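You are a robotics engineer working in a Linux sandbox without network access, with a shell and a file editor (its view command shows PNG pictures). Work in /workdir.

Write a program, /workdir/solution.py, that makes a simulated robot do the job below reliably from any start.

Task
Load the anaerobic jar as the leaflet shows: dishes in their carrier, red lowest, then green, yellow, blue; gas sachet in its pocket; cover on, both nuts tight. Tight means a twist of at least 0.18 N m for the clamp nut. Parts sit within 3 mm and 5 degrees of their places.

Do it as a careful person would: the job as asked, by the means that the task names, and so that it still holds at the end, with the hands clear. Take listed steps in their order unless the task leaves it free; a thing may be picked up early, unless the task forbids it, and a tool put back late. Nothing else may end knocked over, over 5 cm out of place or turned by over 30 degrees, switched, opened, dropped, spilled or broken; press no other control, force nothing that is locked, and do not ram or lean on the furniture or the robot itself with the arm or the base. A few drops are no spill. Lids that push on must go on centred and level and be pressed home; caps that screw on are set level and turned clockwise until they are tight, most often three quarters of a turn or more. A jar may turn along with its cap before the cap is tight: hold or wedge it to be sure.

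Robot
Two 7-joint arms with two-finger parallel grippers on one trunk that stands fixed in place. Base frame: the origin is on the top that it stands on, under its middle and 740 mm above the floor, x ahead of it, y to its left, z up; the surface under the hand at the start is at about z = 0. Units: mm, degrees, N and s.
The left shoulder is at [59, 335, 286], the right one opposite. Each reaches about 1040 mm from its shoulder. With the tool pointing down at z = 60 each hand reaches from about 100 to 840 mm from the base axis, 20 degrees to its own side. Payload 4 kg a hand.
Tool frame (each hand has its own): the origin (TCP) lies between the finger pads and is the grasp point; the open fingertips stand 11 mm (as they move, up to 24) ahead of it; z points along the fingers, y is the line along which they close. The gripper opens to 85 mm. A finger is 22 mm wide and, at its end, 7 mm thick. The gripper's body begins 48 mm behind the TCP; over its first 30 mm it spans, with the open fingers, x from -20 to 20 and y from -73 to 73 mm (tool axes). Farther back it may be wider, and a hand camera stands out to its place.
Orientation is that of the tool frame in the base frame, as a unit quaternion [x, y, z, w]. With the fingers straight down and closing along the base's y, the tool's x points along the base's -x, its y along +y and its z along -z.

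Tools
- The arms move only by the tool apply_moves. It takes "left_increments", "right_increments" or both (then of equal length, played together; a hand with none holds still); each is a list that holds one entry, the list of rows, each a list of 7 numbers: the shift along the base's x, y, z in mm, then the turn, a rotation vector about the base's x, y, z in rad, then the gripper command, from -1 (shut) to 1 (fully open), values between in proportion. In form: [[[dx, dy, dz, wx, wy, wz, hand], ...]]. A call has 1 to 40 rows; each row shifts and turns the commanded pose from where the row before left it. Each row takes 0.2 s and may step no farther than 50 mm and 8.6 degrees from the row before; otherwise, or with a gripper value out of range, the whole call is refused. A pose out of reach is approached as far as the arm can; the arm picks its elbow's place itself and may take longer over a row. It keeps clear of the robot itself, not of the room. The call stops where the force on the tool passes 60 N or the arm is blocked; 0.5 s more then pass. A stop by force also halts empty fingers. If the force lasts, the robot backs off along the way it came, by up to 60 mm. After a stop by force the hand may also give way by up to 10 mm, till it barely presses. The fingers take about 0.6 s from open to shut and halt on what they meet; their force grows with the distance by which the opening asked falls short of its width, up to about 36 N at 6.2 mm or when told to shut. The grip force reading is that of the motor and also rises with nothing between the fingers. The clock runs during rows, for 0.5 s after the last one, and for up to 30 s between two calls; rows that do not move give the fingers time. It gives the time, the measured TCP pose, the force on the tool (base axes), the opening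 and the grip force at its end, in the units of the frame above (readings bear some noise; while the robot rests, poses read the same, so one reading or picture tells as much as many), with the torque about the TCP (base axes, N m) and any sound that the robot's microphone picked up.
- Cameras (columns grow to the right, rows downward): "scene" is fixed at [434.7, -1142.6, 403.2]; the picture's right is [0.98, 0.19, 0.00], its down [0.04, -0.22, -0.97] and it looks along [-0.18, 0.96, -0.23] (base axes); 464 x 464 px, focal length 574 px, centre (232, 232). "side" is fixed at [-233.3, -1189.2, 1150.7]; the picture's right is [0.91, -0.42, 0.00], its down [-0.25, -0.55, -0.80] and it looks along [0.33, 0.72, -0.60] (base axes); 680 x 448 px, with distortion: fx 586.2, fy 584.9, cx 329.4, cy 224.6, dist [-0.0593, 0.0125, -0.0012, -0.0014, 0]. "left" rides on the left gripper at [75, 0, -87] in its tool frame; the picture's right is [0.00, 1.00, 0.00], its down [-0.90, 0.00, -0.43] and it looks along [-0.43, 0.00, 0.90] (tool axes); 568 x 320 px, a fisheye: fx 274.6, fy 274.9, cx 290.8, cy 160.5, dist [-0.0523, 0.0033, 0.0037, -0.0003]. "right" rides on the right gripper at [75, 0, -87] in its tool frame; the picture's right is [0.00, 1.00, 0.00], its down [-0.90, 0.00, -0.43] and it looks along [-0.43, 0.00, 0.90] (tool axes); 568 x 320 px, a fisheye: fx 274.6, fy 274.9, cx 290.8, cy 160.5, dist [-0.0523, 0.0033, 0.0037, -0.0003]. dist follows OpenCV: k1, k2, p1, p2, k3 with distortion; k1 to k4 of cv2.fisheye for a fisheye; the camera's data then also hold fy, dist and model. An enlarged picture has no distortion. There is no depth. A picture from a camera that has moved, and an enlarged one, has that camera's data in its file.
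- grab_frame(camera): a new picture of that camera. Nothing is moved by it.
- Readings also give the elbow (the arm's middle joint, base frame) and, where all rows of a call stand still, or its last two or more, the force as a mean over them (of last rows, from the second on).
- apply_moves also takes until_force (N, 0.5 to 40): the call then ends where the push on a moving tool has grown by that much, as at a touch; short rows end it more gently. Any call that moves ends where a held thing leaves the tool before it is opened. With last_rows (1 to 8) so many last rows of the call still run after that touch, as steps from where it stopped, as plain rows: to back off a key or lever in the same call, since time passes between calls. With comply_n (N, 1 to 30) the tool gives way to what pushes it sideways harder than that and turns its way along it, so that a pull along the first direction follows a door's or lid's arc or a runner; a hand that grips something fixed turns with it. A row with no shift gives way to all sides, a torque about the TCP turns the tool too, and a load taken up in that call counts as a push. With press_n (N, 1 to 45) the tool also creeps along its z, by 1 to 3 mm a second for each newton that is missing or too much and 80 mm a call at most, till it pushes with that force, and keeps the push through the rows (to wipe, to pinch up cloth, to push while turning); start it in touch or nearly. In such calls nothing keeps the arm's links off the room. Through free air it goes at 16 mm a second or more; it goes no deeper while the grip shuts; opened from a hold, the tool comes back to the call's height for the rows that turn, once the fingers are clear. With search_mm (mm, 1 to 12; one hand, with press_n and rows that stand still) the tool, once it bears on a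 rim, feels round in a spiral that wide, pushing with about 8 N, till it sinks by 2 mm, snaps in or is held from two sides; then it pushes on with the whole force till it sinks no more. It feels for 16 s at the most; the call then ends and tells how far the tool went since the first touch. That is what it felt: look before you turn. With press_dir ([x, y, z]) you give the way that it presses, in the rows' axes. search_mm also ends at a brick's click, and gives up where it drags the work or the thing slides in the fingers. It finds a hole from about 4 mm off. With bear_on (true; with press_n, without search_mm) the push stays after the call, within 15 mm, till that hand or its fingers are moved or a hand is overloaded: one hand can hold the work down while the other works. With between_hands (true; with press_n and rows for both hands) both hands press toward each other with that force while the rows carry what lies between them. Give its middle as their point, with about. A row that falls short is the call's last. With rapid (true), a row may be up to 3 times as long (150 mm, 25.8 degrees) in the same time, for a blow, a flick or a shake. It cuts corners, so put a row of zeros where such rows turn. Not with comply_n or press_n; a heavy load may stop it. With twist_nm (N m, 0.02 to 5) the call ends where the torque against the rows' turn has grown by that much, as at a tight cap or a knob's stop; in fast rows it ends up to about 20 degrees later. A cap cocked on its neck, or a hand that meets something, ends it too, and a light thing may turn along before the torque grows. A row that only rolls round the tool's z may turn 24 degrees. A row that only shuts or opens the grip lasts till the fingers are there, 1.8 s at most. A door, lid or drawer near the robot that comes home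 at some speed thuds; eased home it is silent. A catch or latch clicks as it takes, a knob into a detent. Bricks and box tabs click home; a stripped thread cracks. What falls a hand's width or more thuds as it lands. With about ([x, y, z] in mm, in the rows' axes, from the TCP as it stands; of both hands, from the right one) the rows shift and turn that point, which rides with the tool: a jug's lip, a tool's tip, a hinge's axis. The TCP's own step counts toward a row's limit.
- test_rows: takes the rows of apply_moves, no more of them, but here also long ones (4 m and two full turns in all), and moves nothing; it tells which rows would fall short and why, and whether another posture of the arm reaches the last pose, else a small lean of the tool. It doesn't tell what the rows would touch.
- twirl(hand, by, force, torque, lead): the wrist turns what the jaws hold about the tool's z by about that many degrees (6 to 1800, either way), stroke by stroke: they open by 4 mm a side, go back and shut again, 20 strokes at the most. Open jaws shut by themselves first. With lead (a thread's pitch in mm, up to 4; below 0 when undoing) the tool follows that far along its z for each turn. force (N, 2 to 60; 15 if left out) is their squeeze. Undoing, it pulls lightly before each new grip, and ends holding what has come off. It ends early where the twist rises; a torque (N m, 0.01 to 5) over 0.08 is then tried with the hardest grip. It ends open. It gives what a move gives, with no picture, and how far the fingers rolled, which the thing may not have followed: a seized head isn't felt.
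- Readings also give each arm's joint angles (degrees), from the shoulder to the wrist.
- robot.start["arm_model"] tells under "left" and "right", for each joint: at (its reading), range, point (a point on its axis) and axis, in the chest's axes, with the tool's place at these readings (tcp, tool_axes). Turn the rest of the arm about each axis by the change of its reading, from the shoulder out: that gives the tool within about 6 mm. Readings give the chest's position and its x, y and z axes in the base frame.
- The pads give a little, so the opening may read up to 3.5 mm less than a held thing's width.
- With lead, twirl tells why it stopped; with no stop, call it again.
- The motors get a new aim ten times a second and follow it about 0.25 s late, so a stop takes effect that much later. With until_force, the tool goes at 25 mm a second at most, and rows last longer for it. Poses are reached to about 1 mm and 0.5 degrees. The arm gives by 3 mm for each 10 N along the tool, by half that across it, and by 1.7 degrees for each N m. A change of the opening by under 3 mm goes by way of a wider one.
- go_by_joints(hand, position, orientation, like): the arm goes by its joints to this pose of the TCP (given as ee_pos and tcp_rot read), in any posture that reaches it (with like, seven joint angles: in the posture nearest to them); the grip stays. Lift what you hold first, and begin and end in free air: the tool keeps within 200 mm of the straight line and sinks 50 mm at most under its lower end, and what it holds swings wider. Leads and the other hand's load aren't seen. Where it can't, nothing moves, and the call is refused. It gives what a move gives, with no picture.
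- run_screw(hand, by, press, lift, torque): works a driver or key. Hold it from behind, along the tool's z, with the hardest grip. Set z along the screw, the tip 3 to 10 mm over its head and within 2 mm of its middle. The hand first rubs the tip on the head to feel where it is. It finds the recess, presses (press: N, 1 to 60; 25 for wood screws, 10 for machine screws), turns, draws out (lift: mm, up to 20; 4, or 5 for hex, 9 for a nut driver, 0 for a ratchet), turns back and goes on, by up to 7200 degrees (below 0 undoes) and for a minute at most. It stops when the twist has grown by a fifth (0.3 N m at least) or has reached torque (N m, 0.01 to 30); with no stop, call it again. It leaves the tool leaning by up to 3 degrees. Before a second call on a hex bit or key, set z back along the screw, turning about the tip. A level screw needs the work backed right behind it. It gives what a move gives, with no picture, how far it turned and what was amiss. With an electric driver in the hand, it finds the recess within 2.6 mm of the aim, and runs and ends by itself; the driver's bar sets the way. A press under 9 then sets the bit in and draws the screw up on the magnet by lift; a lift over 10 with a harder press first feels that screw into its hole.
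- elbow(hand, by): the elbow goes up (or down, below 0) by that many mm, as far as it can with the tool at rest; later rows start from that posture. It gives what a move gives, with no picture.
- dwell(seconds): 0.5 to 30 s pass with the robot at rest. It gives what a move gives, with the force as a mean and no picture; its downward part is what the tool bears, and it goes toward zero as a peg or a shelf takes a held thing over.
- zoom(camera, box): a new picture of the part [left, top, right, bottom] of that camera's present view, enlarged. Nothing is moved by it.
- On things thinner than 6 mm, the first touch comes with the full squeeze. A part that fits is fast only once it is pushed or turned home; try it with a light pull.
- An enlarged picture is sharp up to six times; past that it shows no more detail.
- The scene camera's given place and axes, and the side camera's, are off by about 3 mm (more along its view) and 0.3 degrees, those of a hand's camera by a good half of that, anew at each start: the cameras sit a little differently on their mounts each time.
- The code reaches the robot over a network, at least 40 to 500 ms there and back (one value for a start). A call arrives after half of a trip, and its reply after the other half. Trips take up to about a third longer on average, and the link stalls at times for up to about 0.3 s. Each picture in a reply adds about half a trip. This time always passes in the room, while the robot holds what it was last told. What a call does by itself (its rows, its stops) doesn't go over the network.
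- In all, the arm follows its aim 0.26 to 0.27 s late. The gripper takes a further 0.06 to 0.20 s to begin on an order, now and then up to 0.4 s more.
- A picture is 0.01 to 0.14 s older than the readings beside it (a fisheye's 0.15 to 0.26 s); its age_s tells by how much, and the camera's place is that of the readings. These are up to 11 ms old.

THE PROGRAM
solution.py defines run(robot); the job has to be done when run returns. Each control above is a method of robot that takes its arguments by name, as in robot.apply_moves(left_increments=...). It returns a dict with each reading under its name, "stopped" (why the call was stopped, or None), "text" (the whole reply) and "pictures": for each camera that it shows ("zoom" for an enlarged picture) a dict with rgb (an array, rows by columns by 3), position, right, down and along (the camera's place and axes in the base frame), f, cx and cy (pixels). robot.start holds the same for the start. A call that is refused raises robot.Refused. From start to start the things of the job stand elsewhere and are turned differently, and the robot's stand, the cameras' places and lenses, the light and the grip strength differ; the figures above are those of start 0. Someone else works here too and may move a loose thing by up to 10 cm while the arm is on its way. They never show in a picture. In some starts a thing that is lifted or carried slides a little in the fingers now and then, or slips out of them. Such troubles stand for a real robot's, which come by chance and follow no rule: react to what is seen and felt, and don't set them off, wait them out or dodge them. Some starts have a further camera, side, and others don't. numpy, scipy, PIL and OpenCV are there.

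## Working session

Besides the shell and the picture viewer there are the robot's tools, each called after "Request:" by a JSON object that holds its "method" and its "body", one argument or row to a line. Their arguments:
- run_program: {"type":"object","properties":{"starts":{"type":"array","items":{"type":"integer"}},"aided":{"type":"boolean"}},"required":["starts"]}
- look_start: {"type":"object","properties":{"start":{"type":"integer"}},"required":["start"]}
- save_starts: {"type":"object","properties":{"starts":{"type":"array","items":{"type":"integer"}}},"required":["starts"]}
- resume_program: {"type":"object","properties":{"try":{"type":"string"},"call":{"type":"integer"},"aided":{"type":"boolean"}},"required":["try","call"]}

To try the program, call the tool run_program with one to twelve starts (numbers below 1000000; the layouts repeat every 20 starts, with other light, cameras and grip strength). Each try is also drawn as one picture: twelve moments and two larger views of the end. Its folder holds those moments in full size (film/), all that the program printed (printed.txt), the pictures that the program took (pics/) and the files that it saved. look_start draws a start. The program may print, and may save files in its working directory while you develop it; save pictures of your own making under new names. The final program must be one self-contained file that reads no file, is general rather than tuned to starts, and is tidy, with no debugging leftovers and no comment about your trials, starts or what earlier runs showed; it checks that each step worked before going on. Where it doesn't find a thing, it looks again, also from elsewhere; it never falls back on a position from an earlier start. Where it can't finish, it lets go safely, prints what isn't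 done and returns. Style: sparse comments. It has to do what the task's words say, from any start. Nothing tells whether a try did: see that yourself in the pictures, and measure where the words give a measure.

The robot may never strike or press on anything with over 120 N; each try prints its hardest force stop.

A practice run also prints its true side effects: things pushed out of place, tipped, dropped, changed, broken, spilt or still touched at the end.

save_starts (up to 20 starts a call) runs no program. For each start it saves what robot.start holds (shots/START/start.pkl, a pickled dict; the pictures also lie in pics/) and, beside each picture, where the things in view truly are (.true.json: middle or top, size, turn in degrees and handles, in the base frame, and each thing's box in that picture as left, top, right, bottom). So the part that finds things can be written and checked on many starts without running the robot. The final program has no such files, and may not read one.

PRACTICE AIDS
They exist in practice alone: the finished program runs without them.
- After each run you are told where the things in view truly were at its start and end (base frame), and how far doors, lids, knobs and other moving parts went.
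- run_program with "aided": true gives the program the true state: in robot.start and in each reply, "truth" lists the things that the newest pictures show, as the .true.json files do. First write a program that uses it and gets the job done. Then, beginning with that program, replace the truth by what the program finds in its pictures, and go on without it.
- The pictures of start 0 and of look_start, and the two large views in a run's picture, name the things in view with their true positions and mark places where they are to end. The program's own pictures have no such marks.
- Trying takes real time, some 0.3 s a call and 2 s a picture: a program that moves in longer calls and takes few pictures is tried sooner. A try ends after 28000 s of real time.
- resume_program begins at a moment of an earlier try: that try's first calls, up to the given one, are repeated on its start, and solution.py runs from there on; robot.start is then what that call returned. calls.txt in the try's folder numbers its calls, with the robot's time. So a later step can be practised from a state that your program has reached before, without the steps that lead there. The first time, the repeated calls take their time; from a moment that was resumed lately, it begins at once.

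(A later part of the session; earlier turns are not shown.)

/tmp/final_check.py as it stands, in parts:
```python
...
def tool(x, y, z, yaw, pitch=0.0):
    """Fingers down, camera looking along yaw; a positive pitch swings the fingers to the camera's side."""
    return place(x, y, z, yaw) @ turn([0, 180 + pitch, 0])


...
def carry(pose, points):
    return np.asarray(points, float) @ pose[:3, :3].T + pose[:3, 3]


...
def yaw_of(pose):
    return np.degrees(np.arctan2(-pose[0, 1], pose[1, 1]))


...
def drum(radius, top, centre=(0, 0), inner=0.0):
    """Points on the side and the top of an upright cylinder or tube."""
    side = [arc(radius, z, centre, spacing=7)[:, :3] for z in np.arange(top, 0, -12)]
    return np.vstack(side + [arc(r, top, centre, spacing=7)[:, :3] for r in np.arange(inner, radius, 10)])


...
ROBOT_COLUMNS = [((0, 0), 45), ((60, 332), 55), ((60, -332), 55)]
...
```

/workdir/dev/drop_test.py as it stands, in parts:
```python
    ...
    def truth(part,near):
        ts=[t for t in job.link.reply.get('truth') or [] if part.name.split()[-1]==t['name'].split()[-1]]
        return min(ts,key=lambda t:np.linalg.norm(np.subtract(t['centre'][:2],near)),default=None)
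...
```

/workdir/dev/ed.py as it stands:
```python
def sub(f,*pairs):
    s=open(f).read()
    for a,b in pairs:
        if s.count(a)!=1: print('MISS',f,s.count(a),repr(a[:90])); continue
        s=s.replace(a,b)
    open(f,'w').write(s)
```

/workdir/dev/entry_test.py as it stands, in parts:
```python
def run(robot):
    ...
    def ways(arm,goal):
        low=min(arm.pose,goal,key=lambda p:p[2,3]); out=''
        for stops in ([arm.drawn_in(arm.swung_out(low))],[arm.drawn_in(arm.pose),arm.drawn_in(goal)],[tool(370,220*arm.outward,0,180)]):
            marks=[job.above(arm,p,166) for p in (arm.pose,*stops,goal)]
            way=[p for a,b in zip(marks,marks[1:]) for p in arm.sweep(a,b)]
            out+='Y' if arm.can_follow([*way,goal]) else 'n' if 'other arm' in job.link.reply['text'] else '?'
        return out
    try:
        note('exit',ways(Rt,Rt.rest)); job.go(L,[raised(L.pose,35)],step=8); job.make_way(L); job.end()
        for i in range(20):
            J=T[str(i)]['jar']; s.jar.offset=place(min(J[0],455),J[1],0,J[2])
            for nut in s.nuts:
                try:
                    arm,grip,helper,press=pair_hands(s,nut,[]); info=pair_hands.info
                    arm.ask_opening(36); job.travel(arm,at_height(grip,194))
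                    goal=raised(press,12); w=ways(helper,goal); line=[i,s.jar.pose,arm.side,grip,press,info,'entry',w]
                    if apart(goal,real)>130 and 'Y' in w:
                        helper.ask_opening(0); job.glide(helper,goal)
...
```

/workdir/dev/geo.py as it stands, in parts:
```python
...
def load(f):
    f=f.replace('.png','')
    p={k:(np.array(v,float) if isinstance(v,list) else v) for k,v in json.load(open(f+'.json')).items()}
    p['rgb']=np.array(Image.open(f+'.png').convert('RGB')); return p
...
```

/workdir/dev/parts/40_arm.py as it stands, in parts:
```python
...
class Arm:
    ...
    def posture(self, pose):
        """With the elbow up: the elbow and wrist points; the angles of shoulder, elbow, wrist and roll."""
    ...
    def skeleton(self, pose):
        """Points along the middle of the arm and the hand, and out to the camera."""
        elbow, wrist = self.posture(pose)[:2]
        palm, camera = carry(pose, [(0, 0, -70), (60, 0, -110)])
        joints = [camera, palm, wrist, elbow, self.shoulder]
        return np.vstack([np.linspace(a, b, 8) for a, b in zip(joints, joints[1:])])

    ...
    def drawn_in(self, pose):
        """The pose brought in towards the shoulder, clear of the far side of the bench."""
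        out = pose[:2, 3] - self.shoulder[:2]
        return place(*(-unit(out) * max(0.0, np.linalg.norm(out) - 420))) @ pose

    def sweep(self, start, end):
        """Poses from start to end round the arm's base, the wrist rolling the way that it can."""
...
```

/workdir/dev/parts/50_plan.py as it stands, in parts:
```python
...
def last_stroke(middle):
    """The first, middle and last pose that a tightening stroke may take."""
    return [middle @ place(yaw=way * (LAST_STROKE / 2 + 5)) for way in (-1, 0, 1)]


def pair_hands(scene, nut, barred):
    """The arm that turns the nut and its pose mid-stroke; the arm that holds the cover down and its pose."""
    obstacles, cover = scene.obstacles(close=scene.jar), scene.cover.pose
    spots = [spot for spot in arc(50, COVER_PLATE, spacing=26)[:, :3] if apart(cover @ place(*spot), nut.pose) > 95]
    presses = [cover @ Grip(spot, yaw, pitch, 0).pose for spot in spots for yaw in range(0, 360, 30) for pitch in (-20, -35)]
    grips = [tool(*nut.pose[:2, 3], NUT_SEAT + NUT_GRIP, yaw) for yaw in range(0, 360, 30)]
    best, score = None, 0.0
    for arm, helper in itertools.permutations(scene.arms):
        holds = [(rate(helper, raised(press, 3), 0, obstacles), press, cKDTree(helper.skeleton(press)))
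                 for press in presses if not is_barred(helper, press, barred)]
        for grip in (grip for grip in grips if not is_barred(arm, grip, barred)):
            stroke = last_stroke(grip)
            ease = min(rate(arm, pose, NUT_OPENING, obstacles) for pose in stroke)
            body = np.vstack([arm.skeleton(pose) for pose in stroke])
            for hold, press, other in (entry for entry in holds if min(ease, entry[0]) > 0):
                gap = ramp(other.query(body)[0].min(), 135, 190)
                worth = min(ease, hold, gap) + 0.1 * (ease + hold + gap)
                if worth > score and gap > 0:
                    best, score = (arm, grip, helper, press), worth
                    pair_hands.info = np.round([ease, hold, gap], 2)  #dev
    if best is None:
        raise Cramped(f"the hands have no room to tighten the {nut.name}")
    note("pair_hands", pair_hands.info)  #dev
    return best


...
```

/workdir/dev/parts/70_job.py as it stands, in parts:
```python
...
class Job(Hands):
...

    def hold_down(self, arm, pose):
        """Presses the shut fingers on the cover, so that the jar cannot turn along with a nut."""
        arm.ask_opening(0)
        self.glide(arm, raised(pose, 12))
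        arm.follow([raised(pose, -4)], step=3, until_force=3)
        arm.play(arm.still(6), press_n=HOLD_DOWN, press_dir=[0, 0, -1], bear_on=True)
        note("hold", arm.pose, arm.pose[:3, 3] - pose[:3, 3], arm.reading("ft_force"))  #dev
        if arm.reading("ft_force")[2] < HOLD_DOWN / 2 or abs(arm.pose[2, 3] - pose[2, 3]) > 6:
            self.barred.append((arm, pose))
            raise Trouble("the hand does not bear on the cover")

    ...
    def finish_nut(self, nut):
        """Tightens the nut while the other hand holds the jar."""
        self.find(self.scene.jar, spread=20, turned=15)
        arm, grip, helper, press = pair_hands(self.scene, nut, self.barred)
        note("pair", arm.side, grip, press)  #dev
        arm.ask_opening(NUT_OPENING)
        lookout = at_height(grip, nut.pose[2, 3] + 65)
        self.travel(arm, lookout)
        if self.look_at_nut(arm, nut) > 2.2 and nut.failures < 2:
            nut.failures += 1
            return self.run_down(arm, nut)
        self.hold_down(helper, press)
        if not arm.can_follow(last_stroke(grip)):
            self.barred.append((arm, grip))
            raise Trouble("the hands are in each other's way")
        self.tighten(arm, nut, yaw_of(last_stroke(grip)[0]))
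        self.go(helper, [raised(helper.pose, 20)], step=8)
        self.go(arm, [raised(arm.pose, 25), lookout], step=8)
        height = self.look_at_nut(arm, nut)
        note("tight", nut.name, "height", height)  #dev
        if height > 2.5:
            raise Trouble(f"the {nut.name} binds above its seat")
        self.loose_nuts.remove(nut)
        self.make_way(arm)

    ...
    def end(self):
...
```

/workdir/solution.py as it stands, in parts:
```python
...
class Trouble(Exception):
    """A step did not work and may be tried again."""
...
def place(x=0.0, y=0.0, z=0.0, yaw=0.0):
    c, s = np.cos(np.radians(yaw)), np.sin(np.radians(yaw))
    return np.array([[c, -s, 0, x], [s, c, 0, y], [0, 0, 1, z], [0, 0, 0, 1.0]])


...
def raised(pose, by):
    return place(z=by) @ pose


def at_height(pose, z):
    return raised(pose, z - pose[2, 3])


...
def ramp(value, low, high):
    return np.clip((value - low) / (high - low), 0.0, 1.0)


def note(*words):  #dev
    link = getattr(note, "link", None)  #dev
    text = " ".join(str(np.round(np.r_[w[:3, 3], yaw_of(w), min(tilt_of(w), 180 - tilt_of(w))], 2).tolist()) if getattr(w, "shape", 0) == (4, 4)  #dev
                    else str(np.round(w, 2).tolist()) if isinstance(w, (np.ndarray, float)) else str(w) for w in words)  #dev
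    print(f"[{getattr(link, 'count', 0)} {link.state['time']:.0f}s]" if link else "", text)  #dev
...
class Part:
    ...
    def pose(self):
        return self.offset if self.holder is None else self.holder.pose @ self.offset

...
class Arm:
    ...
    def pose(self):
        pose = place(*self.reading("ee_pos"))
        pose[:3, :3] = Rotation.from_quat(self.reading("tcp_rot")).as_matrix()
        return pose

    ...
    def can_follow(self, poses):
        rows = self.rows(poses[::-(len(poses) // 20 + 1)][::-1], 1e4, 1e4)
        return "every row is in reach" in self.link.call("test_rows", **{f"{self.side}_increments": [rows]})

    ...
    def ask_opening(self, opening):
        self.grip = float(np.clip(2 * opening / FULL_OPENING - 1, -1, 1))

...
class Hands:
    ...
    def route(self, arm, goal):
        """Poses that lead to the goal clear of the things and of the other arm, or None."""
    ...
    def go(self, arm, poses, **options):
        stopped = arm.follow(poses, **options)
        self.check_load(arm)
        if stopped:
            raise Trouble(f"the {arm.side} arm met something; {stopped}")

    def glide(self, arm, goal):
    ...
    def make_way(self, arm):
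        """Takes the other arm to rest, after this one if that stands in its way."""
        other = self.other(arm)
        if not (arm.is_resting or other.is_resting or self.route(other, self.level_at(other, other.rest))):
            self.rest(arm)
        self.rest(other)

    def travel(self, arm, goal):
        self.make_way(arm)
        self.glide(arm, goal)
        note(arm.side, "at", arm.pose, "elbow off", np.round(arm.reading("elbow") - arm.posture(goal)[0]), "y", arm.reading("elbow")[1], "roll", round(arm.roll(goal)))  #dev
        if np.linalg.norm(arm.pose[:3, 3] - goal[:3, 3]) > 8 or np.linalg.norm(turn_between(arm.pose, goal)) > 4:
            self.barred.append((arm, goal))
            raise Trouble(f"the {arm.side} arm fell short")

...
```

```bash
cd /workdir/dev; cat > /tmp/e.py <<'EOF'
from ed import sub
sub('parts/50_plan.py',
('''the arm that holds the cover down and its pose."""''','''the arm that holds the cover down and its best poses."""'''),
('''            for hold, press, other in (entry for entry in holds if min(ease, entry[0]) > 0):
                gap = ramp(other.query(body)[0].min(), 135, 190)
                worth = min(ease, hold, gap) + 0.1 * (ease + hold + gap)
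                if worth > score and gap > 0:
                    best, score = (arm, grip, helper, press), worth
                    pair_hands.info = np.round([ease, hold, gap], 2)  #dev
''','''            options = []
            for hold, press, other in (entry for entry in holds if min(ease, entry[0]) > 0):
                gap = ramp(other.query(body)[0].min(), 135, 190)
                if gap > 0:
                    options.append((min(ease, hold, gap) + 0.1 * (ease + hold + gap), press))
            options.sort(key=lambda option: -option[0])
            if options and options[0][0] > score:
                best, score = (arm, grip, helper, [press for _, press in options[:10]]), options[0][0]
                pair_hands.info = np.round([ease, score, len(options)], 2)  #dev
'''))
sub('parts/70_job.py',
('''    def hold_down(self, arm, pose):
''','''    def hold_down(self, arm, poses):
'''),
('''        arm.ask_opening(0)
        self.glide(arm, raised(pose, 12))
''','''        pose = next((pose for pose in poses if self.route(arm, raised(pose, 12))), None)
        if pose is None:
            self.barred += [(arm, pose) for pose in poses]
            raise Trouble(f"the {arm.side} hand has no way to the cover")
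        arm.ask_opening(0)
        self.glide(arm, raised(pose, 12))
'''),
('''        arm, grip, helper, press = pair_hands(self.scene, nut, self.barred)
        note("pair", arm.side, grip, press)  #dev
''','''        arm, grip, helper, presses = pair_hands(self.scene, nut, self.barred)
        note("pair", arm.side, grip, presses[0])  #dev
'''),
('''self.hold_down(helper, press)''','''self.hold_down(helper, presses)'''))
s=open('entry_test.py').read()
a=s.index("    try:\n        note('exit'")
s=s[:a]+'''    try:
        job.go(L,[raised(L.pose,35)],step=8); job.make_way(L); job.end(); rng=np.random.default_rng(1)
        jars=[T[str(i)]['jar'] for i in (2,3,12,16,18,19)]+[(rng.uniform(270,440),rng.uniform(-140,100),rng.uniform(-50,50)) for _ in range(9)]
        for i,J in enumerate(jars):
            s.jar.offset=place(J[0],J[1],0,J[2])
            for nut in s.nuts:
                try:
                    arm,grip,helper,presses=pair_hands(s,nut,[]); info=pair_hands.info
                    arm.ask_opening(36); job.travel(arm,at_height(grip,194+25))
                    k=next((k for k,p in enumerate(presses) if job.route(helper,raised(p,37))),None)
                    line=[i,s.jar.pose,arm.side,grip,info,'choice',k]
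                    if k is not None:
                        goal=raised(presses[k],37); helper.ask_opening(0); job.glide(helper,goal)
                        line+=[goal,'err',float(np.linalg.norm((helper.pose-goal)[:3,3])),'stroke',arm.can_follow(last_stroke(raised(grip,37))),'exit',bool(job.route(helper,helper.rest)),bool(job.route(arm,arm.rest))]
                        job.make_way(arm)
                    note('RESULT',*line)
                except Trouble as t: note('RESULT',i,'trouble',t); job.end()
        job.end()
    except Exception: traceback.print_exc(file=sys.stdout)
'''
open('entry_test.py','w').write(s)
EOF
PYTHONPATH=. python3 /tmp/e.py; cat parts/*.py devrun.py entry_test.py > ../solution.py; python3 -m py_compile ../solution.py
```

```text
(no output)
```

Request:
{"method": "resume_program", "body": {
  "try": "033_start117",
  "call": 761
}}

```text
start 117: the program ran to its end; ended at 2383 s after 834 calls; force stops 0; side effects: none; picture: runs/036_start117/film.png
truly, at the start (base frame, mm): anaerobic jar middle [449.0, -83.0, 69.0], turned -173.0 degrees; dish carrier middle [404.0, 321.0, 50.0], turned -78.0 degrees; culture dish middle [208.0, 411.0, 8.0], turned -125.0 degrees; culture dish middle [288.0, -47.0, 8.0], turned 90.0 degrees; culture dish middle [268.0, 205.0, 8.0], turned -89.0 degrees; culture dish middle [62.0, -112.0, 8.0], turned -34.0 degrees; gas sachet middle [299.0, -164.0, 53.0], turned -103.0 degrees; jar cover middle [461.0, -306.0, 18.0], turned -83.0 degrees; clamp nut middle [391.0, 221.0, 9.0], turned -22.0 degrees; clamp nut middle [178.0, -295.0, 9.0], turned 102.0 degrees; sachet stand middle [299.0, -164.0, 15.0], turned -103.0 degrees; jar leaflet middle [682.0, -107.0, 133.0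], turned -88.0 degrees
truly, at the end (base frame, mm): anaerobic jar middle [450.0, -84.0, 69.0], turned -176.0 degrees; dish carrier middle [449.0, -75.0, 58.0], turned -175.0 degrees; culture dish middle [449.0, -72.0, 19.0], turned -175.0 degrees; culture dish middle [449.0, -73.0, 33.0], turned -175.0 degrees; culture dish middle [449.0, -72.0, 48.0], turned -176.0 degrees; culture dish middle [449.0, -73.0, 63.0], turned -175.0 degrees; gas sachet middle [452.0, -122.0, 56.0], turned 4.0 degrees; jar cover middle [451.0, -84.0, 136.0], turned 4.0 degrees; clamp nut middle [533.0, -78.0, 136.0], turned 161.0 degrees; clamp nut middle [367.0, -91.0, 136.0], turned -12.0 degrees; float bell middle [370.0, -460.0, 18.0], turned -90.0 degrees; silicone bung middle [290.0, -540.0, 16.0], turned -90.0 degrees
```

```bash
cd /workdir/runs/036_start117; grep "RESULT\|exit\|STOP\|Trace\|Error\|While" log.txt | sed 's/, 0.0\]/]/g; s/\.0,/,/g' | cut -c1-220
```

```text
[42 1275s] RESULT 0 [381, -76, 0, 176.0] right [298.2, -70.21, 157.1, -60.0] [0.86, 1.01, 21.0] choice 0 [440.76, -86.19, 190.15, -154, 35.0] err 1.67 stroke True exit True True
[68 1316s] RESULT 0 [381, -76, 0, 176.0] right [463.8, -81.79, 157.1, -150.0] [0.89, 1.13, 39.0] choice 0 [322.21, -51.95, 190.15, -34, 35.0] err 0.93 stroke True exit True True
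[85 1340s] RESULT 1 [348, -30, 0, -172.0] right [265.81, -41.55, 157.1, -60.0] [0.89, 1.11, 28.0] choice 0 [411.38, -34.16, 190.15, -172, 35.0] err 1.52 stroke True exit True True
[108 1375s] RESULT 1 [348, -30, 0, -172.0] right [430.19, -18.45, 157.1, -150.0] [0.89, 1.13, 35.0] choice 0 [285.49, -18.7, 190.15, -22, 35.0] err 0.96 stroke True exit True True
[129 1405s] RESULT 2 [318, -47, 0, 24.0] right [393.82, -13.24, 157.1, -150.0] [0.89, 1.13, 27.0] choice 0 [254.8, -53.37, 190.15, -6, 35.0] err 0.79 stroke True exit True True
[147 1431s] RESULT 2 [318, -47, 0, 24.0] right [242.18, -80.76, 157.1, -60.0] [0.89, 0.95, 26.0] choice 0 [381.2, -40.63, 190.15, 174, 35.0] err 0.58 stroke True exit True True
[174 1471s] RESULT 3 [326, -7, 0, 172.0] left [243.81, 4.55, 157.1, 60.0] [0.89, 1.11, 30.0] choice 0 [389.38, -2.84, 190.15, 172, 35.0] err 1.27 stroke True exit True True
[203 1514s] RESULT 3 [326, -7, 0, 172.0] right [408.19, -18.55, 157.1, -150.0] [0.89, 1.13, 41.0] choice 0 [263.49, -18.3, 190.15, 22, 35.0] err 0.82 stroke True exit True True
[225 1545s] RESULT 4 [361, -16, 0, -5.0] right [443.68, -23.23, 157.1, -150.0] [0.89, 1.13, 42.0] choice 0 [297.92, -23.47, 190.15, -5, 35.0] err 0.18 stroke True exit True True
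[251 1584s] RESULT 4 [361, -16, 0, -5.0] left [278.32, -8.77, 157.1, 60.0] [0.89, 1.13, 29.0] choice 0 [424.08, -8.53, 190.15, 175, 35.0] err 1.46 stroke True exit True True
[278 1624s] RESULT 5 [398, -47, 0, 170.0] right [316.26, -32.59, 157.1, -60.0] [0.88, 1.07, 19.0] choice 0 [460.86, -37.89, 190.15, -160, 35.0] err 0.96 stroke True exit True True
[307 1669s] RESULT 5 [398, -47, 0, 170.0] left [479.74, -61.41, 157.1, 120.0] [0.89, 1.13, 30.0] choice 0 [339.01, -23.46, 190.15, -10, 35.0] err 1.22 stroke True exit True True
[328 1701s] RESULT 6 [357.01, 88.11, 0, -35.58] left [424.51, 39.81, 157.1, -150.0] [0.89, 1.02, 18.0] choice 0 [293.86, 81.28, 190.15, -5.58, 35.0] err 0.75 stroke True exit True True
[348 1729s] RESULT 6 [357.01, 88.11, 0, -35.58] left [289.51, 136.41, 157.1, 60.0] [0.77, 0.76, 19.0] choice 0 [420.16, 94.94, 190.15, 174.42, 35.0] err 1.69 stroke True exit True True
[368 1758s] RESULT 7 [431.27, -65.16, 0, -7.67] left [513.53, -76.23, 157.1, 150.0] [0.89, 1.13, 35.0] choice 0 [371.37, -44.04, 190.15, -7.67, 35.0] err 0.62 stroke True exit True True
[399 1805s] RESULT 7 [431.27, -65.16, 0, -7.67] right [349.01, -54.09, 157.1, -60.0] [0.82, 1.03, 16.0] choice 0 [493.71, -53.5, 190.15, -157.67, 35.0] err 1.2 stroke True exit True True
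[429 1851s] RESULT 8 [410.71, -41.79, 0, 4.96] left [493.4, -34.62, 157.1, 150.0] [0.89, 1.13, 37.0] choice 0 [349.87, -60.06, 190.15, 4.96, 35.0] err 0.99 stroke True exit True True
[445 1874s] RESULT 8 [410.71, -41.79, 0, 4.96] left [328.02, -48.97, 157.1, 60.0] [0.89, 1.01, 20.0] choice 0 [472.53, -56.39, 190.15, 154.96, 35.0] err 1.86 stroke True exit True True
[470 1909s]    STOP apply_moves stopped in row 7 (right hand): the arm was blocked (hand on the other arm); the commanded pose is now the meas
[470 1909s] RESULT 9 trouble the left arm met something; stopped in row 7 (right hand): the arm was blocked (hand on the other arm); the commanded pose is now the measured one
[506 1961s] RESULT 9 [274.69, 40.84, 0, 3.81] left [191.87, 35.32, 157.1, 60.0] [0.89, 1.13, 33.0] choice 0 [335.87, 57.89, 190.15, -176.19, 35.0] err 0.27 stroke True exit True True
[538 2008s] RESULT 10 [326.05, 49.22, 0, -19.68] right [404.21, 21.27, 157.1, -150.0] [0.89, 1.13, 28.0] choice 0 [262.56, 50.81, 190.15, 10.32, 35.0] err 0.29 stroke True exit True True
[566 2050s] RESULT 10 [326.05, 49.22, 0, -19.68] left [247.9, 77.18, 157.1, 60.0] [0.89, 0.97, 30.0] choice 0 [389.55, 47.63, 190.15, -169.68, 35.0] err 1.39 stroke True exit True True
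[589 2081s] RESULT 11 [347.09, -107.83, 0, -9.69] left [428.91, -121.8, 157.1, 120.0] [0.89, 1.13, 27.0] choice 0 [287.97, -84.61, 190.15, -9.69, 35.0] err 0.78 stroke True exit True True
[619 2127s] RESULT 11 [347.09, -107.83, 0, -9.69] right [265.28, -93.86, 157.1, -60.0] [0.88, 1.06, 22.0] choice 0 [409.91, -98.38, 190.15, -159.69, 35.0] err 0.73 stroke True exit True True
[651 2175s] RESULT 12 [304.59, -77.04, 0, 25.04] left [379.79, -41.92, 157.1, 150.0] [0.89, 1.13, 27.0] choice 0 [241.51, -84.56, 190.15, -4.96, 35.0] err 1.15 stroke True exit True True
[679 2217s] RESULT 12 [304.59, -77.04, 0, 25.04] right [229.39, -112.17, 157.1, -60.0] [0.89, 0.94, 25.0] choice 0 [367.66, -69.53, 190.15, 175.04, 35.0] err 0.66 stroke True exit True True
[759 2268s] RESULT 13 [317.67, -23.55, 0, 48.07] right [373.13, 38.2, 157.1, 180.0] [0.89, 1.02, 17.0] choice 9 [257.41, -16.95, 190.15, -41.93, 35.0] err 1.45 stroke True exit True True
[777 2294s] RESULT 13 [317.67, -23.55, 0, 48.07] right [262.21, -85.31, 157.1, -30.0] [0.54, 0.76, 38.0] choice 0 [372.77, 8.04, 190.15, -161.93, 35.0] err 0.97 stroke True exit True True
[809 2346s] RESULT 14 [433.48, 33.95, 0, 4.12] left [516.27, 39.92, 157.1, 150.0] [0.89, 1.13, 39.0] choice 0 [370.53, 42.39, 190.15, 4.12, 35.0] err 1.5 stroke True exit True True
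[827 2371s] RESULT 14 [433.48, 33.95, 0, 4.12] left [350.7, 27.98, 157.1, 60.0] [0.84, 1.01, 19.0] choice 0 [493.22, 44.27, 190.15, 154.12, 35.0] err 1.11 stroke True exit True True
```

```bash
cd /workdir/runs/036_start117; grep -n "" log.txt | sed -n '/\[445 /,/\[506 /p' | cut -c1-260; cd ../../dev;  cat > /tmp/g.py <<'EOF'
import re,pickle,sys,json,numpy as np
exec(''.join(open(f'/workdir/dev/parts/{n}').read() for n in sorted(__import__('os').listdir('/workdir/dev/parts')) if n.endswith('.py')))
def note(*a): pass
T=json.load(open('/workdir/dev/truth.json'))
class R: start=pickle.load(open(f'/workdir/shots/17/start.pkl','rb'))
job=Job(R()); s=job.scene
for p,b in s.berths.items(): p.holder,p.offset,p.seated=b.receiver,b.seats[0].copy(),True
s.nuts[1].offset=place(-83,0,127.8); s.stand.offset=place(299,-164,0,-103)
leaf=carry(place(682,-107,0,-88),[(x,-99+150*t,15+265*t) for x in np.arange(-215,216,10) for t in np.linspace(0,1,30)])
s.surroundings=np.vstack([leaf,*[drum(r,330,at) for at,r in ROBOT_COLUMNS]]); rng=np.random.default_rng(1)
jars=[T[str(i)]['jar'] for i in (2,3,12,16,18,19)]+[(rng.uniform(270,440),rng.uniform(-140,100),rng.uniform(-50,50)) for _ in range(9)]
def gaps(h,a,G,P):
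    tree=cKDTree(a.skeleton(at_height(G,219))); out=[]
    for stops in ([h.drawn_in(h.rest),h.drawn_in(P)],[tool(370,220*h.outward,190,180)]):
        m=[h.rest,*stops,P]; way=[w for x,y in zip(m,m[1:]) for w in h.sweep(x,y)]
        d=[tree.query(h.skeleton(w))[0] for w in way]; k=int(np.argmin([x.min() for x in d])); j=int(d[k].argmin())
        out.append((round(d[k].min()),k,len(way),'mine',j//8,'its',int(tree.query(h.skeleton(way[k])[j])[1])//8))
    return out
for i,J in enumerate(jars):
    s.jar.offset=place(*J[:2],0,J[2])
    for nut in s.nuts:
        a,G,h,Ps=pair_hands(s,nut,[]); P=Ps[0]
        print(i,a.side,G[:2,3].round(),round(yaw_of(G)),P[:2,3].round(),round(yaw_of(P)),'wrist',h.posture(P)[1].round(),gaps(h,a,G,raised(P,37)))
        if i in (9,13): print('     ',[gaps(h,a,G,raised(P,37))[0][0] for P in Ps])
EOF
python3 /tmp/g.py
```

```text
61:[445 1874s] RESULT 8 [410.71, -41.79, 0.0, 4.96, 0.0] left [328.02, -48.97, 157.1, 60.0, 0.0] [0.89, 1.01, 20.0] choice 0 [472.53, -56.39, 190.15, 154.96, 35.0] err 1.86 stroke True exit True True
62:[445 1874s] pair_hands [0.89, 1.13, 27.0]
63:[447 1877s]    elbow left [110.1, 63.12, -29.81] -> [47.83, 30.38, -7.02] roll -65.28
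64:[456 1896s] right at [356.5, 46.3, 218.9, -149.98, 0.49] elbow off [20.0, -15.0, -1.0] y -193.3 roll -22
65:[470 1909s]    STOP apply_moves stopped in row 7 (right hand): the arm was blocked (hand on the other arm); the commanded pose is now the meas
66:[470 1909s] RESULT 9 trouble the left arm met something; stopped in row 7 (right hand): the arm was blocked (hand on the other arm); the commanded pose is now the measured one
67:[484 1930s] pair_hands [0.89, 1.13, 33.0]
68:[490 1941s] left at [191.8, 36.6, 218.4, 60.26, 0.11] elbow off [35.0, 15.0, -2.0] y 290.0 roll -54
69:[506 1961s] RESULT 9 [274.69, 40.84, 0.0, 3.81, 0.0] left [191.87, 35.32, 157.1, 60.0, 0.0] [0.89, 1.13, 33.0] choice 0 [335.87, 57.89, 190.15, -176.19, 35.0] err 0.27 stroke True exit True True
0 right [298. -70.] -60 [441. -86.] -154 wrist [600.  -8. 407.] [(140, 17, 21, 'mine', 0, 'its', 0), (183, 18, 19, 'mine', 0, 'its', 0)]
0 right [464. -82.] -150 [322. -52.] -34 wrist [175.  47. 407.] [(187, 33, 34, 'mine', 0, 'its', 1), (137, 21, 38, 'mine', 0, 'its', 1)]
1 right [266. -42.] -60 [411. -34.] -172 wrist [587.  -9. 407.] [(152, 15, 20, 'mine', 0, 'its', 0), (190, 16, 17, 'mine', 0, 'its', 0)]
1 right [430. -18.] -150 [285. -19.] -22 wrist [121.  48. 407.] [(147, 23, 31, 'mine', 0, 'its', 1), (83, 19, 36, 'mine', 0, 'its', 1)]
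2 right [394. -13.] -150 [255. -53.] -6 wrist [ 78. -35. 407.] [(100, 17, 29, 'mine', 1, 'its', 2), (40, 19, 34, 'mine', 0, 'its', 1)]
2 right [242. -81.] -60 [381. -41.] 174 wrist [558. -59. 407.] [(165, 16, 20, 'mine', 0, 'its', 0), (187, 17, 18, 'mine', 0, 'its', 0)]
3 left [244.   5.] 60 [389.  -3.] 172 wrist [565. -28. 407.] [(165, 15, 19, 'mine', 0, 'its', 0), (190, 15, 16, 'mine', 0, 'its', 0)]
3 right [408. -19.] -150 [263. -18.] 22 wrist [ 99. -85. 407.] [(90, 16, 26, 'mine', 1, 'its', 2), (55, 19, 31, 'mine', 1, 'its', 1)]
4 right [444. -23.] -150 [298. -23.] -5 wrist [121.  -8. 407.] [(144, 18, 29, 'mine', 1, 'its', 2), (85, 19, 34, 'mine', 0, 'its', 1)]
4 left [278.  -9.] 60 [424.  -9.] 175 wrist [601. -24. 407.] [(150, 15, 19, 'mine', 0, 'its', 0), (173, 15, 16, 'mine', 2, 'its', 1)]
5 right [316. -33.] -60 [461. -38.] -160 wrist [628.  23. 407.] [(136, 15, 20, 'mine', 0, 'its', 0), (185, 16, 18, 'mine', 0, 'its', 0)]
5 left [480. -61.] 120 [339. -23.] -10 wrist [164.   7. 407.] [(106, 16, 27, 'mine', 1, 'its', 2), (69, 16, 32, 'mine', 0, 'its', 1)]
6 left [425.  40.] -150 [294.  81.] -6 wrist [117.  99. 407.] [(124, 17, 29, 'mine', 1, 'its', 2), (55, 20, 33, 'mine', 1, 'its', 1)]
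6 left [290. 136.] 60 [420.  95.] 174 wrist [597.  78. 407.] [(165, 19, 22, 'mine', 0, 'its', 0), (181, 18, 19, 'mine', 0, 'its', 0)]
7 left [514. -76.] 150 [371. -44.] -8 wrist [195. -20. 407.] [(121, 17, 27, 'mine', 1, 'its', 2), (86, 19, 32, 'mine', 1, 'its', 2)]
7 right [349. -54.] -60 [494. -54.] -158 wrist [658.  14. 407.] [(137, 15, 21, 'mine', 0, 'its', 0), (184, 16, 18, 'mine', 0, 'its', 0)]
8 left [493. -35.] 150 [350. -60.] 5 wrist [173. -75. 407.] [(167, 17, 29, 'mine', 1, 'its', 2), (104, 17, 34, 'mine', 0, 'its', 1)]
8 left [328. -49.] 60 [473. -56.] 155 wrist [ 633. -132.  407.] [(142, 13, 17, 'mine', 0, 'its', 1), (139, 8, 16, 'mine', 1, 'its', 0)]
9 right [358.  46.] -150 [216.  17.] 34 wrist [ 68. -82. 407.] [(38, 14, 24, 'mine', 1, 'its', 2), (10, 17, 29, 'mine', 1, 'its', 1)]
      [38, 90, 98, 83, 120, 57, 25, 72, 105, 49]
9 left [192.  35.] 60 [336.  58.] -176 wrist [513.  70. 407.] [(159, 17, 21, 'mine', 0, 'its', 0), (188, 17, 18, 'mine', 2, 'its', 1)]
      [159, 171, 141, 161, 175, 176, 142, 153, 138, 180]
10 right [404.  21.] -150 [263.  51.] 10 wrist [ 88.  19. 407.] [(119, 16, 27, 'mine', 1, 'its', 2), (56, 18, 32, 'mine', 0, 'its', 1)]
10 left [248.  77.] 60 [390.  48.] -170 wrist [564.  79. 407.] [(158, 16, 20, 'mine', 0, 'its', 0), (187, 17, 18, 'mine', 0, 'its', 0)]
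11 left [ 429. -122.] 120 [288. -85.] -10 wrist [113. -55. 407.] [(90, 15, 27, 'mine', 1, 'its', 2), (21, 14, 32, 'mine', 0, 'its', 0)]
11 right [265. -94.] -60 [410. -98.] -160 wrist [576. -37. 407.] [(153, 18, 22, 'mine', 0, 'its', 0), (187, 18, 19, 'mine', 0, 'its', 0)]
12 left [380. -42.] 150 [242. -85.] -5 wrist [ 65. -69. 407.] [(120, 16, 28, 'mine', 1, 'its', 2), (42, 18, 33, 'mine', 0, 'its', 0)]
12 right [ 229. -112.] -60 [368. -70.] 175 wrist [545. -85. 407.] [(170, 16, 20, 'mine', 0, 'its', 0), (187, 17, 18, 'mine', 0, 'its', 0)]
13 right [373.  38.] 180 [255. -31.] 18 wrist [ 86. -86. 407.] [(37, 15, 26, 'mine', 1, 'its', 2), (5, 18, 31, 'mine', 1, 'its', 1)]
      [37, 64, 73, 48, 49, 61, 31, 43, 70, 90]
13 right [262. -85.] -30 [373.   8.] -162 wrist [542.  63. 407.] [(185, 15, 18, 'mine', 0, 'its', 0), (187, 15, 16, 'mine', 0, 'its', 0)]
      [185, 175, 190, 180, 168, 183, 159, 190, 158, 183]
14 left [516.  40.] 150 [371.  42.] 4 wrist [193.  30. 407.] [(190, 29, 30, 'mine', 0, 'its', 1), (124, 22, 34, 'mine', 1, 'its', 2)]
14 left [351.  28.] 60 [493.  44.] 154 wrist [653. -33. 407.] [(124, 14, 20, 'mine', 0, 'its', 0), (174, 15, 18, 'mine', 0, 'its', 0)]
```

```bash
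cd /workdir/dev; cat > /tmp/g.py <<'EOF'
import re,pickle,sys,json,numpy as np
exec(''.join(open(f'/workdir/dev/parts/{n}').read() for n in sorted(__import__('os').listdir('/workdir/dev/parts')) if n.endswith('.py')))
def note(*a): pass
T=json.load(open('/workdir/dev/truth.json'))
class R: start=pickle.load(open(f'/workdir/shots/17/start.pkl','rb'))
job=Job(R()); s=job.scene
for p,b in s.berths.items(): p.holder,p.offset,p.seated=b.receiver,b.seats[0].copy(),True
s.nuts[1].offset=place(-83,0,127.8); s.stand.offset=place(299,-164,0,-103)
leaf=carry(place(682,-107,0,-88),[(x,-99+150*t,15+265*t) for x in np.arange(-215,216,10) for t in np.linspace(0,1,30)])
s.surroundings=np.vstack([leaf,*[drum(r,330,at) for at,r in ROBOT_COLUMNS]]); rng=np.random.default_rng(1)
jars=[T[str(i)]['jar'] for i in (2,3,12,16,18,19)]+[(rng.uniform(270,440),rng.uniform(-140,100),rng.uniform(-50,50)) for _ in range(9)]+[T[str(i)]['jar'] for i in (0,1,4,5,6,14,17)]
def swung(h,P,most):
    b=[-h.outward*np.degrees(np.arctan2(*(q[:2]-h.shoulder[:2])[::-1])) for q in (P[:3,3],h.posture(P)[1])]
    return place(*h.shoulder[:2],0,h.outward*np.clip(min(b),0,most))@place(*-h.shoulder[:2])@P
def gaps(h,a,G,P):
    tree=cKDTree(a.skeleton(at_height(G,194))); out=[]
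    for stops in ([h.drawn_in(P)],[tool(370,220*h.outward,190,180)],[h.drawn_in(swung(h,P,25))],[h.drawn_in(swung(h,P,40))],[h.drawn_in(swung(h,P,90))]):
        m=[h.rest,*stops,P]; way=[w for x,y in zip(m,m[1:]) for w in h.sweep(x,y)]
        out.append((round(min(tree.query(h.skeleton(w))[0].min() for w in way)),round(max(h.outward*h.skeleton(w)[:,1].max() if h.outward>0 else -h.skeleton(w)[:,1].min() for w in way)),round(min(map(h.reach,way)),1)))
    return out
for i,J in enumerate(jars):
    s.jar.offset=place(*J[:2],0,J[2])
    for nut in s.nuts:
        a,G,h,Ps=pair_hands(s,nut,[]); P=Ps[0]
        print(i,h.side,P[:2,3].round(),round(yaw_of(P)),gaps(h,a,G,raised(P,25)))
EOF
python3 /tmp/g.py
```

```text
0 left [441. -86.] -154 [(135, 400, 1.0), (181, 400, 1.0), (181, 400, 1.0), (181, 400, 1.0), (181, 400, 1.0)]
0 left [322. -52.] -34 [(185, 400, 1.0), (138, 400, 1.0), (171, 400, 1.0), (165, 400, 1.0), (162, 400, 1.0)]
1 left [411. -34.] -172 [(149, 400, 1.0), (188, 400, 1.0), (188, 400, 1.0), (188, 400, 1.0), (188, 400, 1.0)]
1 left [285. -19.] -22 [(148, 400, 1.0), (84, 400, 1.0), (130, 400, 1.0), (128, 400, 1.0), (128, 400, 1.0)]
2 left [255. -53.] -6 [(102, 400, 1.0), (41, 400, 1.0), (84, 400, 1.0), (81, 400, 1.0), (78, 400, 1.0)]
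2 left [381. -41.] 174 [(162, 400, 1.0), (185, 400, 1.0), (185, 400, 1.0), (185, 400, 1.0), (185, 400, 1.0)]
3 right [389.  -3.] 172 [(163, 400, 1.0), (188, 400, 1.0), (188, 400, 1.0), (188, 400, 1.0), (188, 400, 1.0)]
3 left [263. -18.] 22 [(91, 400, 1.0), (54, 400, 1.0), (80, 400, 1.0), (76, 400, 1.0), (78, 400, 1.0)]
4 left [298. -23.] -5 [(142, 400, 1.0), (86, 400, 1.0), (128, 400, 1.0), (125, 400, 1.0), (125, 400, 1.0)]
4 right [424.  -9.] 175 [(147, 400, 1.0), (176, 400, 1.0), (176, 400, 1.0), (176, 400, 1.0), (176, 400, 1.0)]
5 left [461. -38.] -160 [(132, 400, 1.0), (183, 400, 1.0), (185, 400, 1.0), (185, 400, 1.0), (185, 400, 1.0)]
5 right [339. -23.] -10 [(105, 400, 1.0), (70, 400, 1.0), (108, 400, 1.0), (110, 400, 1.0), (108, 400, 1.0)]
6 right [294.  81.] -6 [(124, 400, 1.0), (55, 400, 1.0), (105, 400, 1.0), (92, 400, 1.0), (84, 400, 1.0)]
6 right [420.  95.] 174 [(161, 400, 0.8), (179, 400, 0.8), (179, 400, 0.8), (179, 400, 0.8), (179, 400, 0.8)]
7 right [371. -44.] -8 [(121, 400, 1.0), (78, 400, 1.0), (128, 400, 1.0), (126, 400, 1.0), (127, 400, 1.0)]
7 left [494. -54.] -158 [(132, 400, 1.0), (181, 400, 1.0), (185, 400, 1.0), (185, 400, 1.0), (185, 400, 1.0)]
8 right [350. -60.] 5 [(168, 400, 1.0), (105, 400, 1.0), (163, 400, 1.0), (162, 400, 1.0), (162, 400, 1.0)]
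8 right [473. -56.] 155 [(138, 400, 1.0), (139, 400, 1.0), (183, 400, 1.0), (183, 400, 1.0), (183, 400, 1.0)]
9 left [216.  17.] 34 [(42, 400, 1.0), (6, 400, 1.0), (18, 400, 1.0), (15, 400, 1.0), (6, 400, 1.0)]
9 right [336.  58.] -176 [(156, 400, 1.0), (188, 400, 1.0), (188, 400, 1.0), (188, 400, 1.0), (188, 400, 1.0)]
10 left [263.  51.] 10 [(121, 400, 1.0), (57, 400, 1.0), (121, 400, 1.0), (134, 400, 1.0), (136, 400, 1.0)]
10 right [390.  48.] -170 [(155, 400, 0.8), (185, 400, 0.8), (185, 400, 0.8), (185, 400, 0.8), (185, 400, 0.8)]
11 right [288. -85.] -10 [(92, 400, 1.0), (24, 400, 1.0), (94, 400, 1.0), (104, 400, 1.0), (114, 400, 1.0)]
11 left [410. -98.] -160 [(150, 400, 1.0), (185, 400, 1.0), (185, 400, 1.0), (185, 400, 1.0), (185, 400, 1.0)]
12 right [242. -85.] -5 [(123, 400, 1.0), (43, 400, 1.0), (124, 400, 1.0), (137, 400, 1.0), (148, 400, 1.0)]
12 left [368. -70.] 175 [(168, 400, 1.0), (185, 400, 1.0), (185, 400, 1.0), (185, 400, 1.0), (185, 400, 1.0)]
13 left [255. -31.] 18 [(38, 400, 1.0), (7, 400, 1.0), (17, 400, 1.0), (17, 400, 1.0), (16, 400, 1.0)]
13 left [373.   8.] -162 [(183, 400, 1.0), (185, 400, 1.0), (185, 400, 1.0), (185, 400, 1.0), (185, 400, 1.0)]
14 right [371.  42.] 4 [(188, 400, 1.0), (117, 400, 1.0), (164, 400, 1.0), (154, 400, 1.0), (150, 400, 1.0)]
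14 right [493.  44.] 154 [(119, 400, 1.0), (172, 400, 1.0), (181, 400, 1.0), (181, 400, 1.0), (181, 400, 1.0)]
15 left [432.  58.] -145 [(140, 400, 1.0), (128, 400, 1.0), (168, 400, 1.0), (168, 400, 1.0), (168, 400, 1.0)]
15 right [308.  66.] 5 [(141, 400, 1.0), (67, 400, 1.0), (118, 400, 1.0), (107, 400, 1.0), (99, 400, 1.0)]
16 right [365.  44.] 100 [(185, 400, 1.0), (185, 400, 1.0), (185, 400, 1.0), (185, 405, 1.0), (185, 405, 1.0)]
16 left [369. 170.] -80 [(185, 400, 1.0), (185, 400, 1.0), (185, 400, 1.0), (185, 400, 1.0), (185, 400, 1.0)]
17 left [505.  86.] -153 [(129, 400, 1.0), (103, 400, 1.0), (171, 400, 1.0), (171, 400, 1.0), (171, 400, 1.0)]
17 right [383.  52.] 27 [(185, 400, 1.0), (145, 400, 1.0), (177, 400, 1.0), (170, 400, 1.0), (167, 400, 1.0)]
18 left [330.  73.] -84 [(188, 400, 1.0), (188, 400, 1.0), (188, 400, 1.0), (188, 400, 1.0), (188, 400, 1.0)]
18 right [343. -50.] 96 [(188, 400, 1.0), (188, 400, 1.0), (188, 400, 1.0), (188, 400, 1.0), (188, 400, 1.0)]
19 left [413. 263.] -81 [(185, 445, 1.0), (99, 439, 1.0), (185, 445, 1.0), (185, 445, 1.0), (185, 445, 1.0)]
19 right [459. 145.] 99 [(185, 400, 1.0), (185, 400, 1.0), (185, 400, 1.0), (185, 424, 1.0), (185, 424, 1.0)]
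20 left [411. 196.] -89 [(188, 400, 1.0), (169, 400, 1.0), (188, 400, 1.0), (188, 400, 1.0), (188, 400, 1.0)]
20 right [413.  72.] 91 [(188, 400, 1.0), (188, 400, 1.0), (188, 402, 1.0), (188, 419, 1.0), (188, 419, 1.0)]
21 left [510. -82.] -143 [(144, 400, 1.0), (181, 400, 1.0), (181, 400, 1.0), (181, 400, 1.0), (181, 400, 1.0)]
21 left [387. -71.] -23 [(185, 400, 1.0), (141, 400, 1.0), (176, 400, 1.0), (166, 400, 1.0), (162, 400, 1.0)]
```

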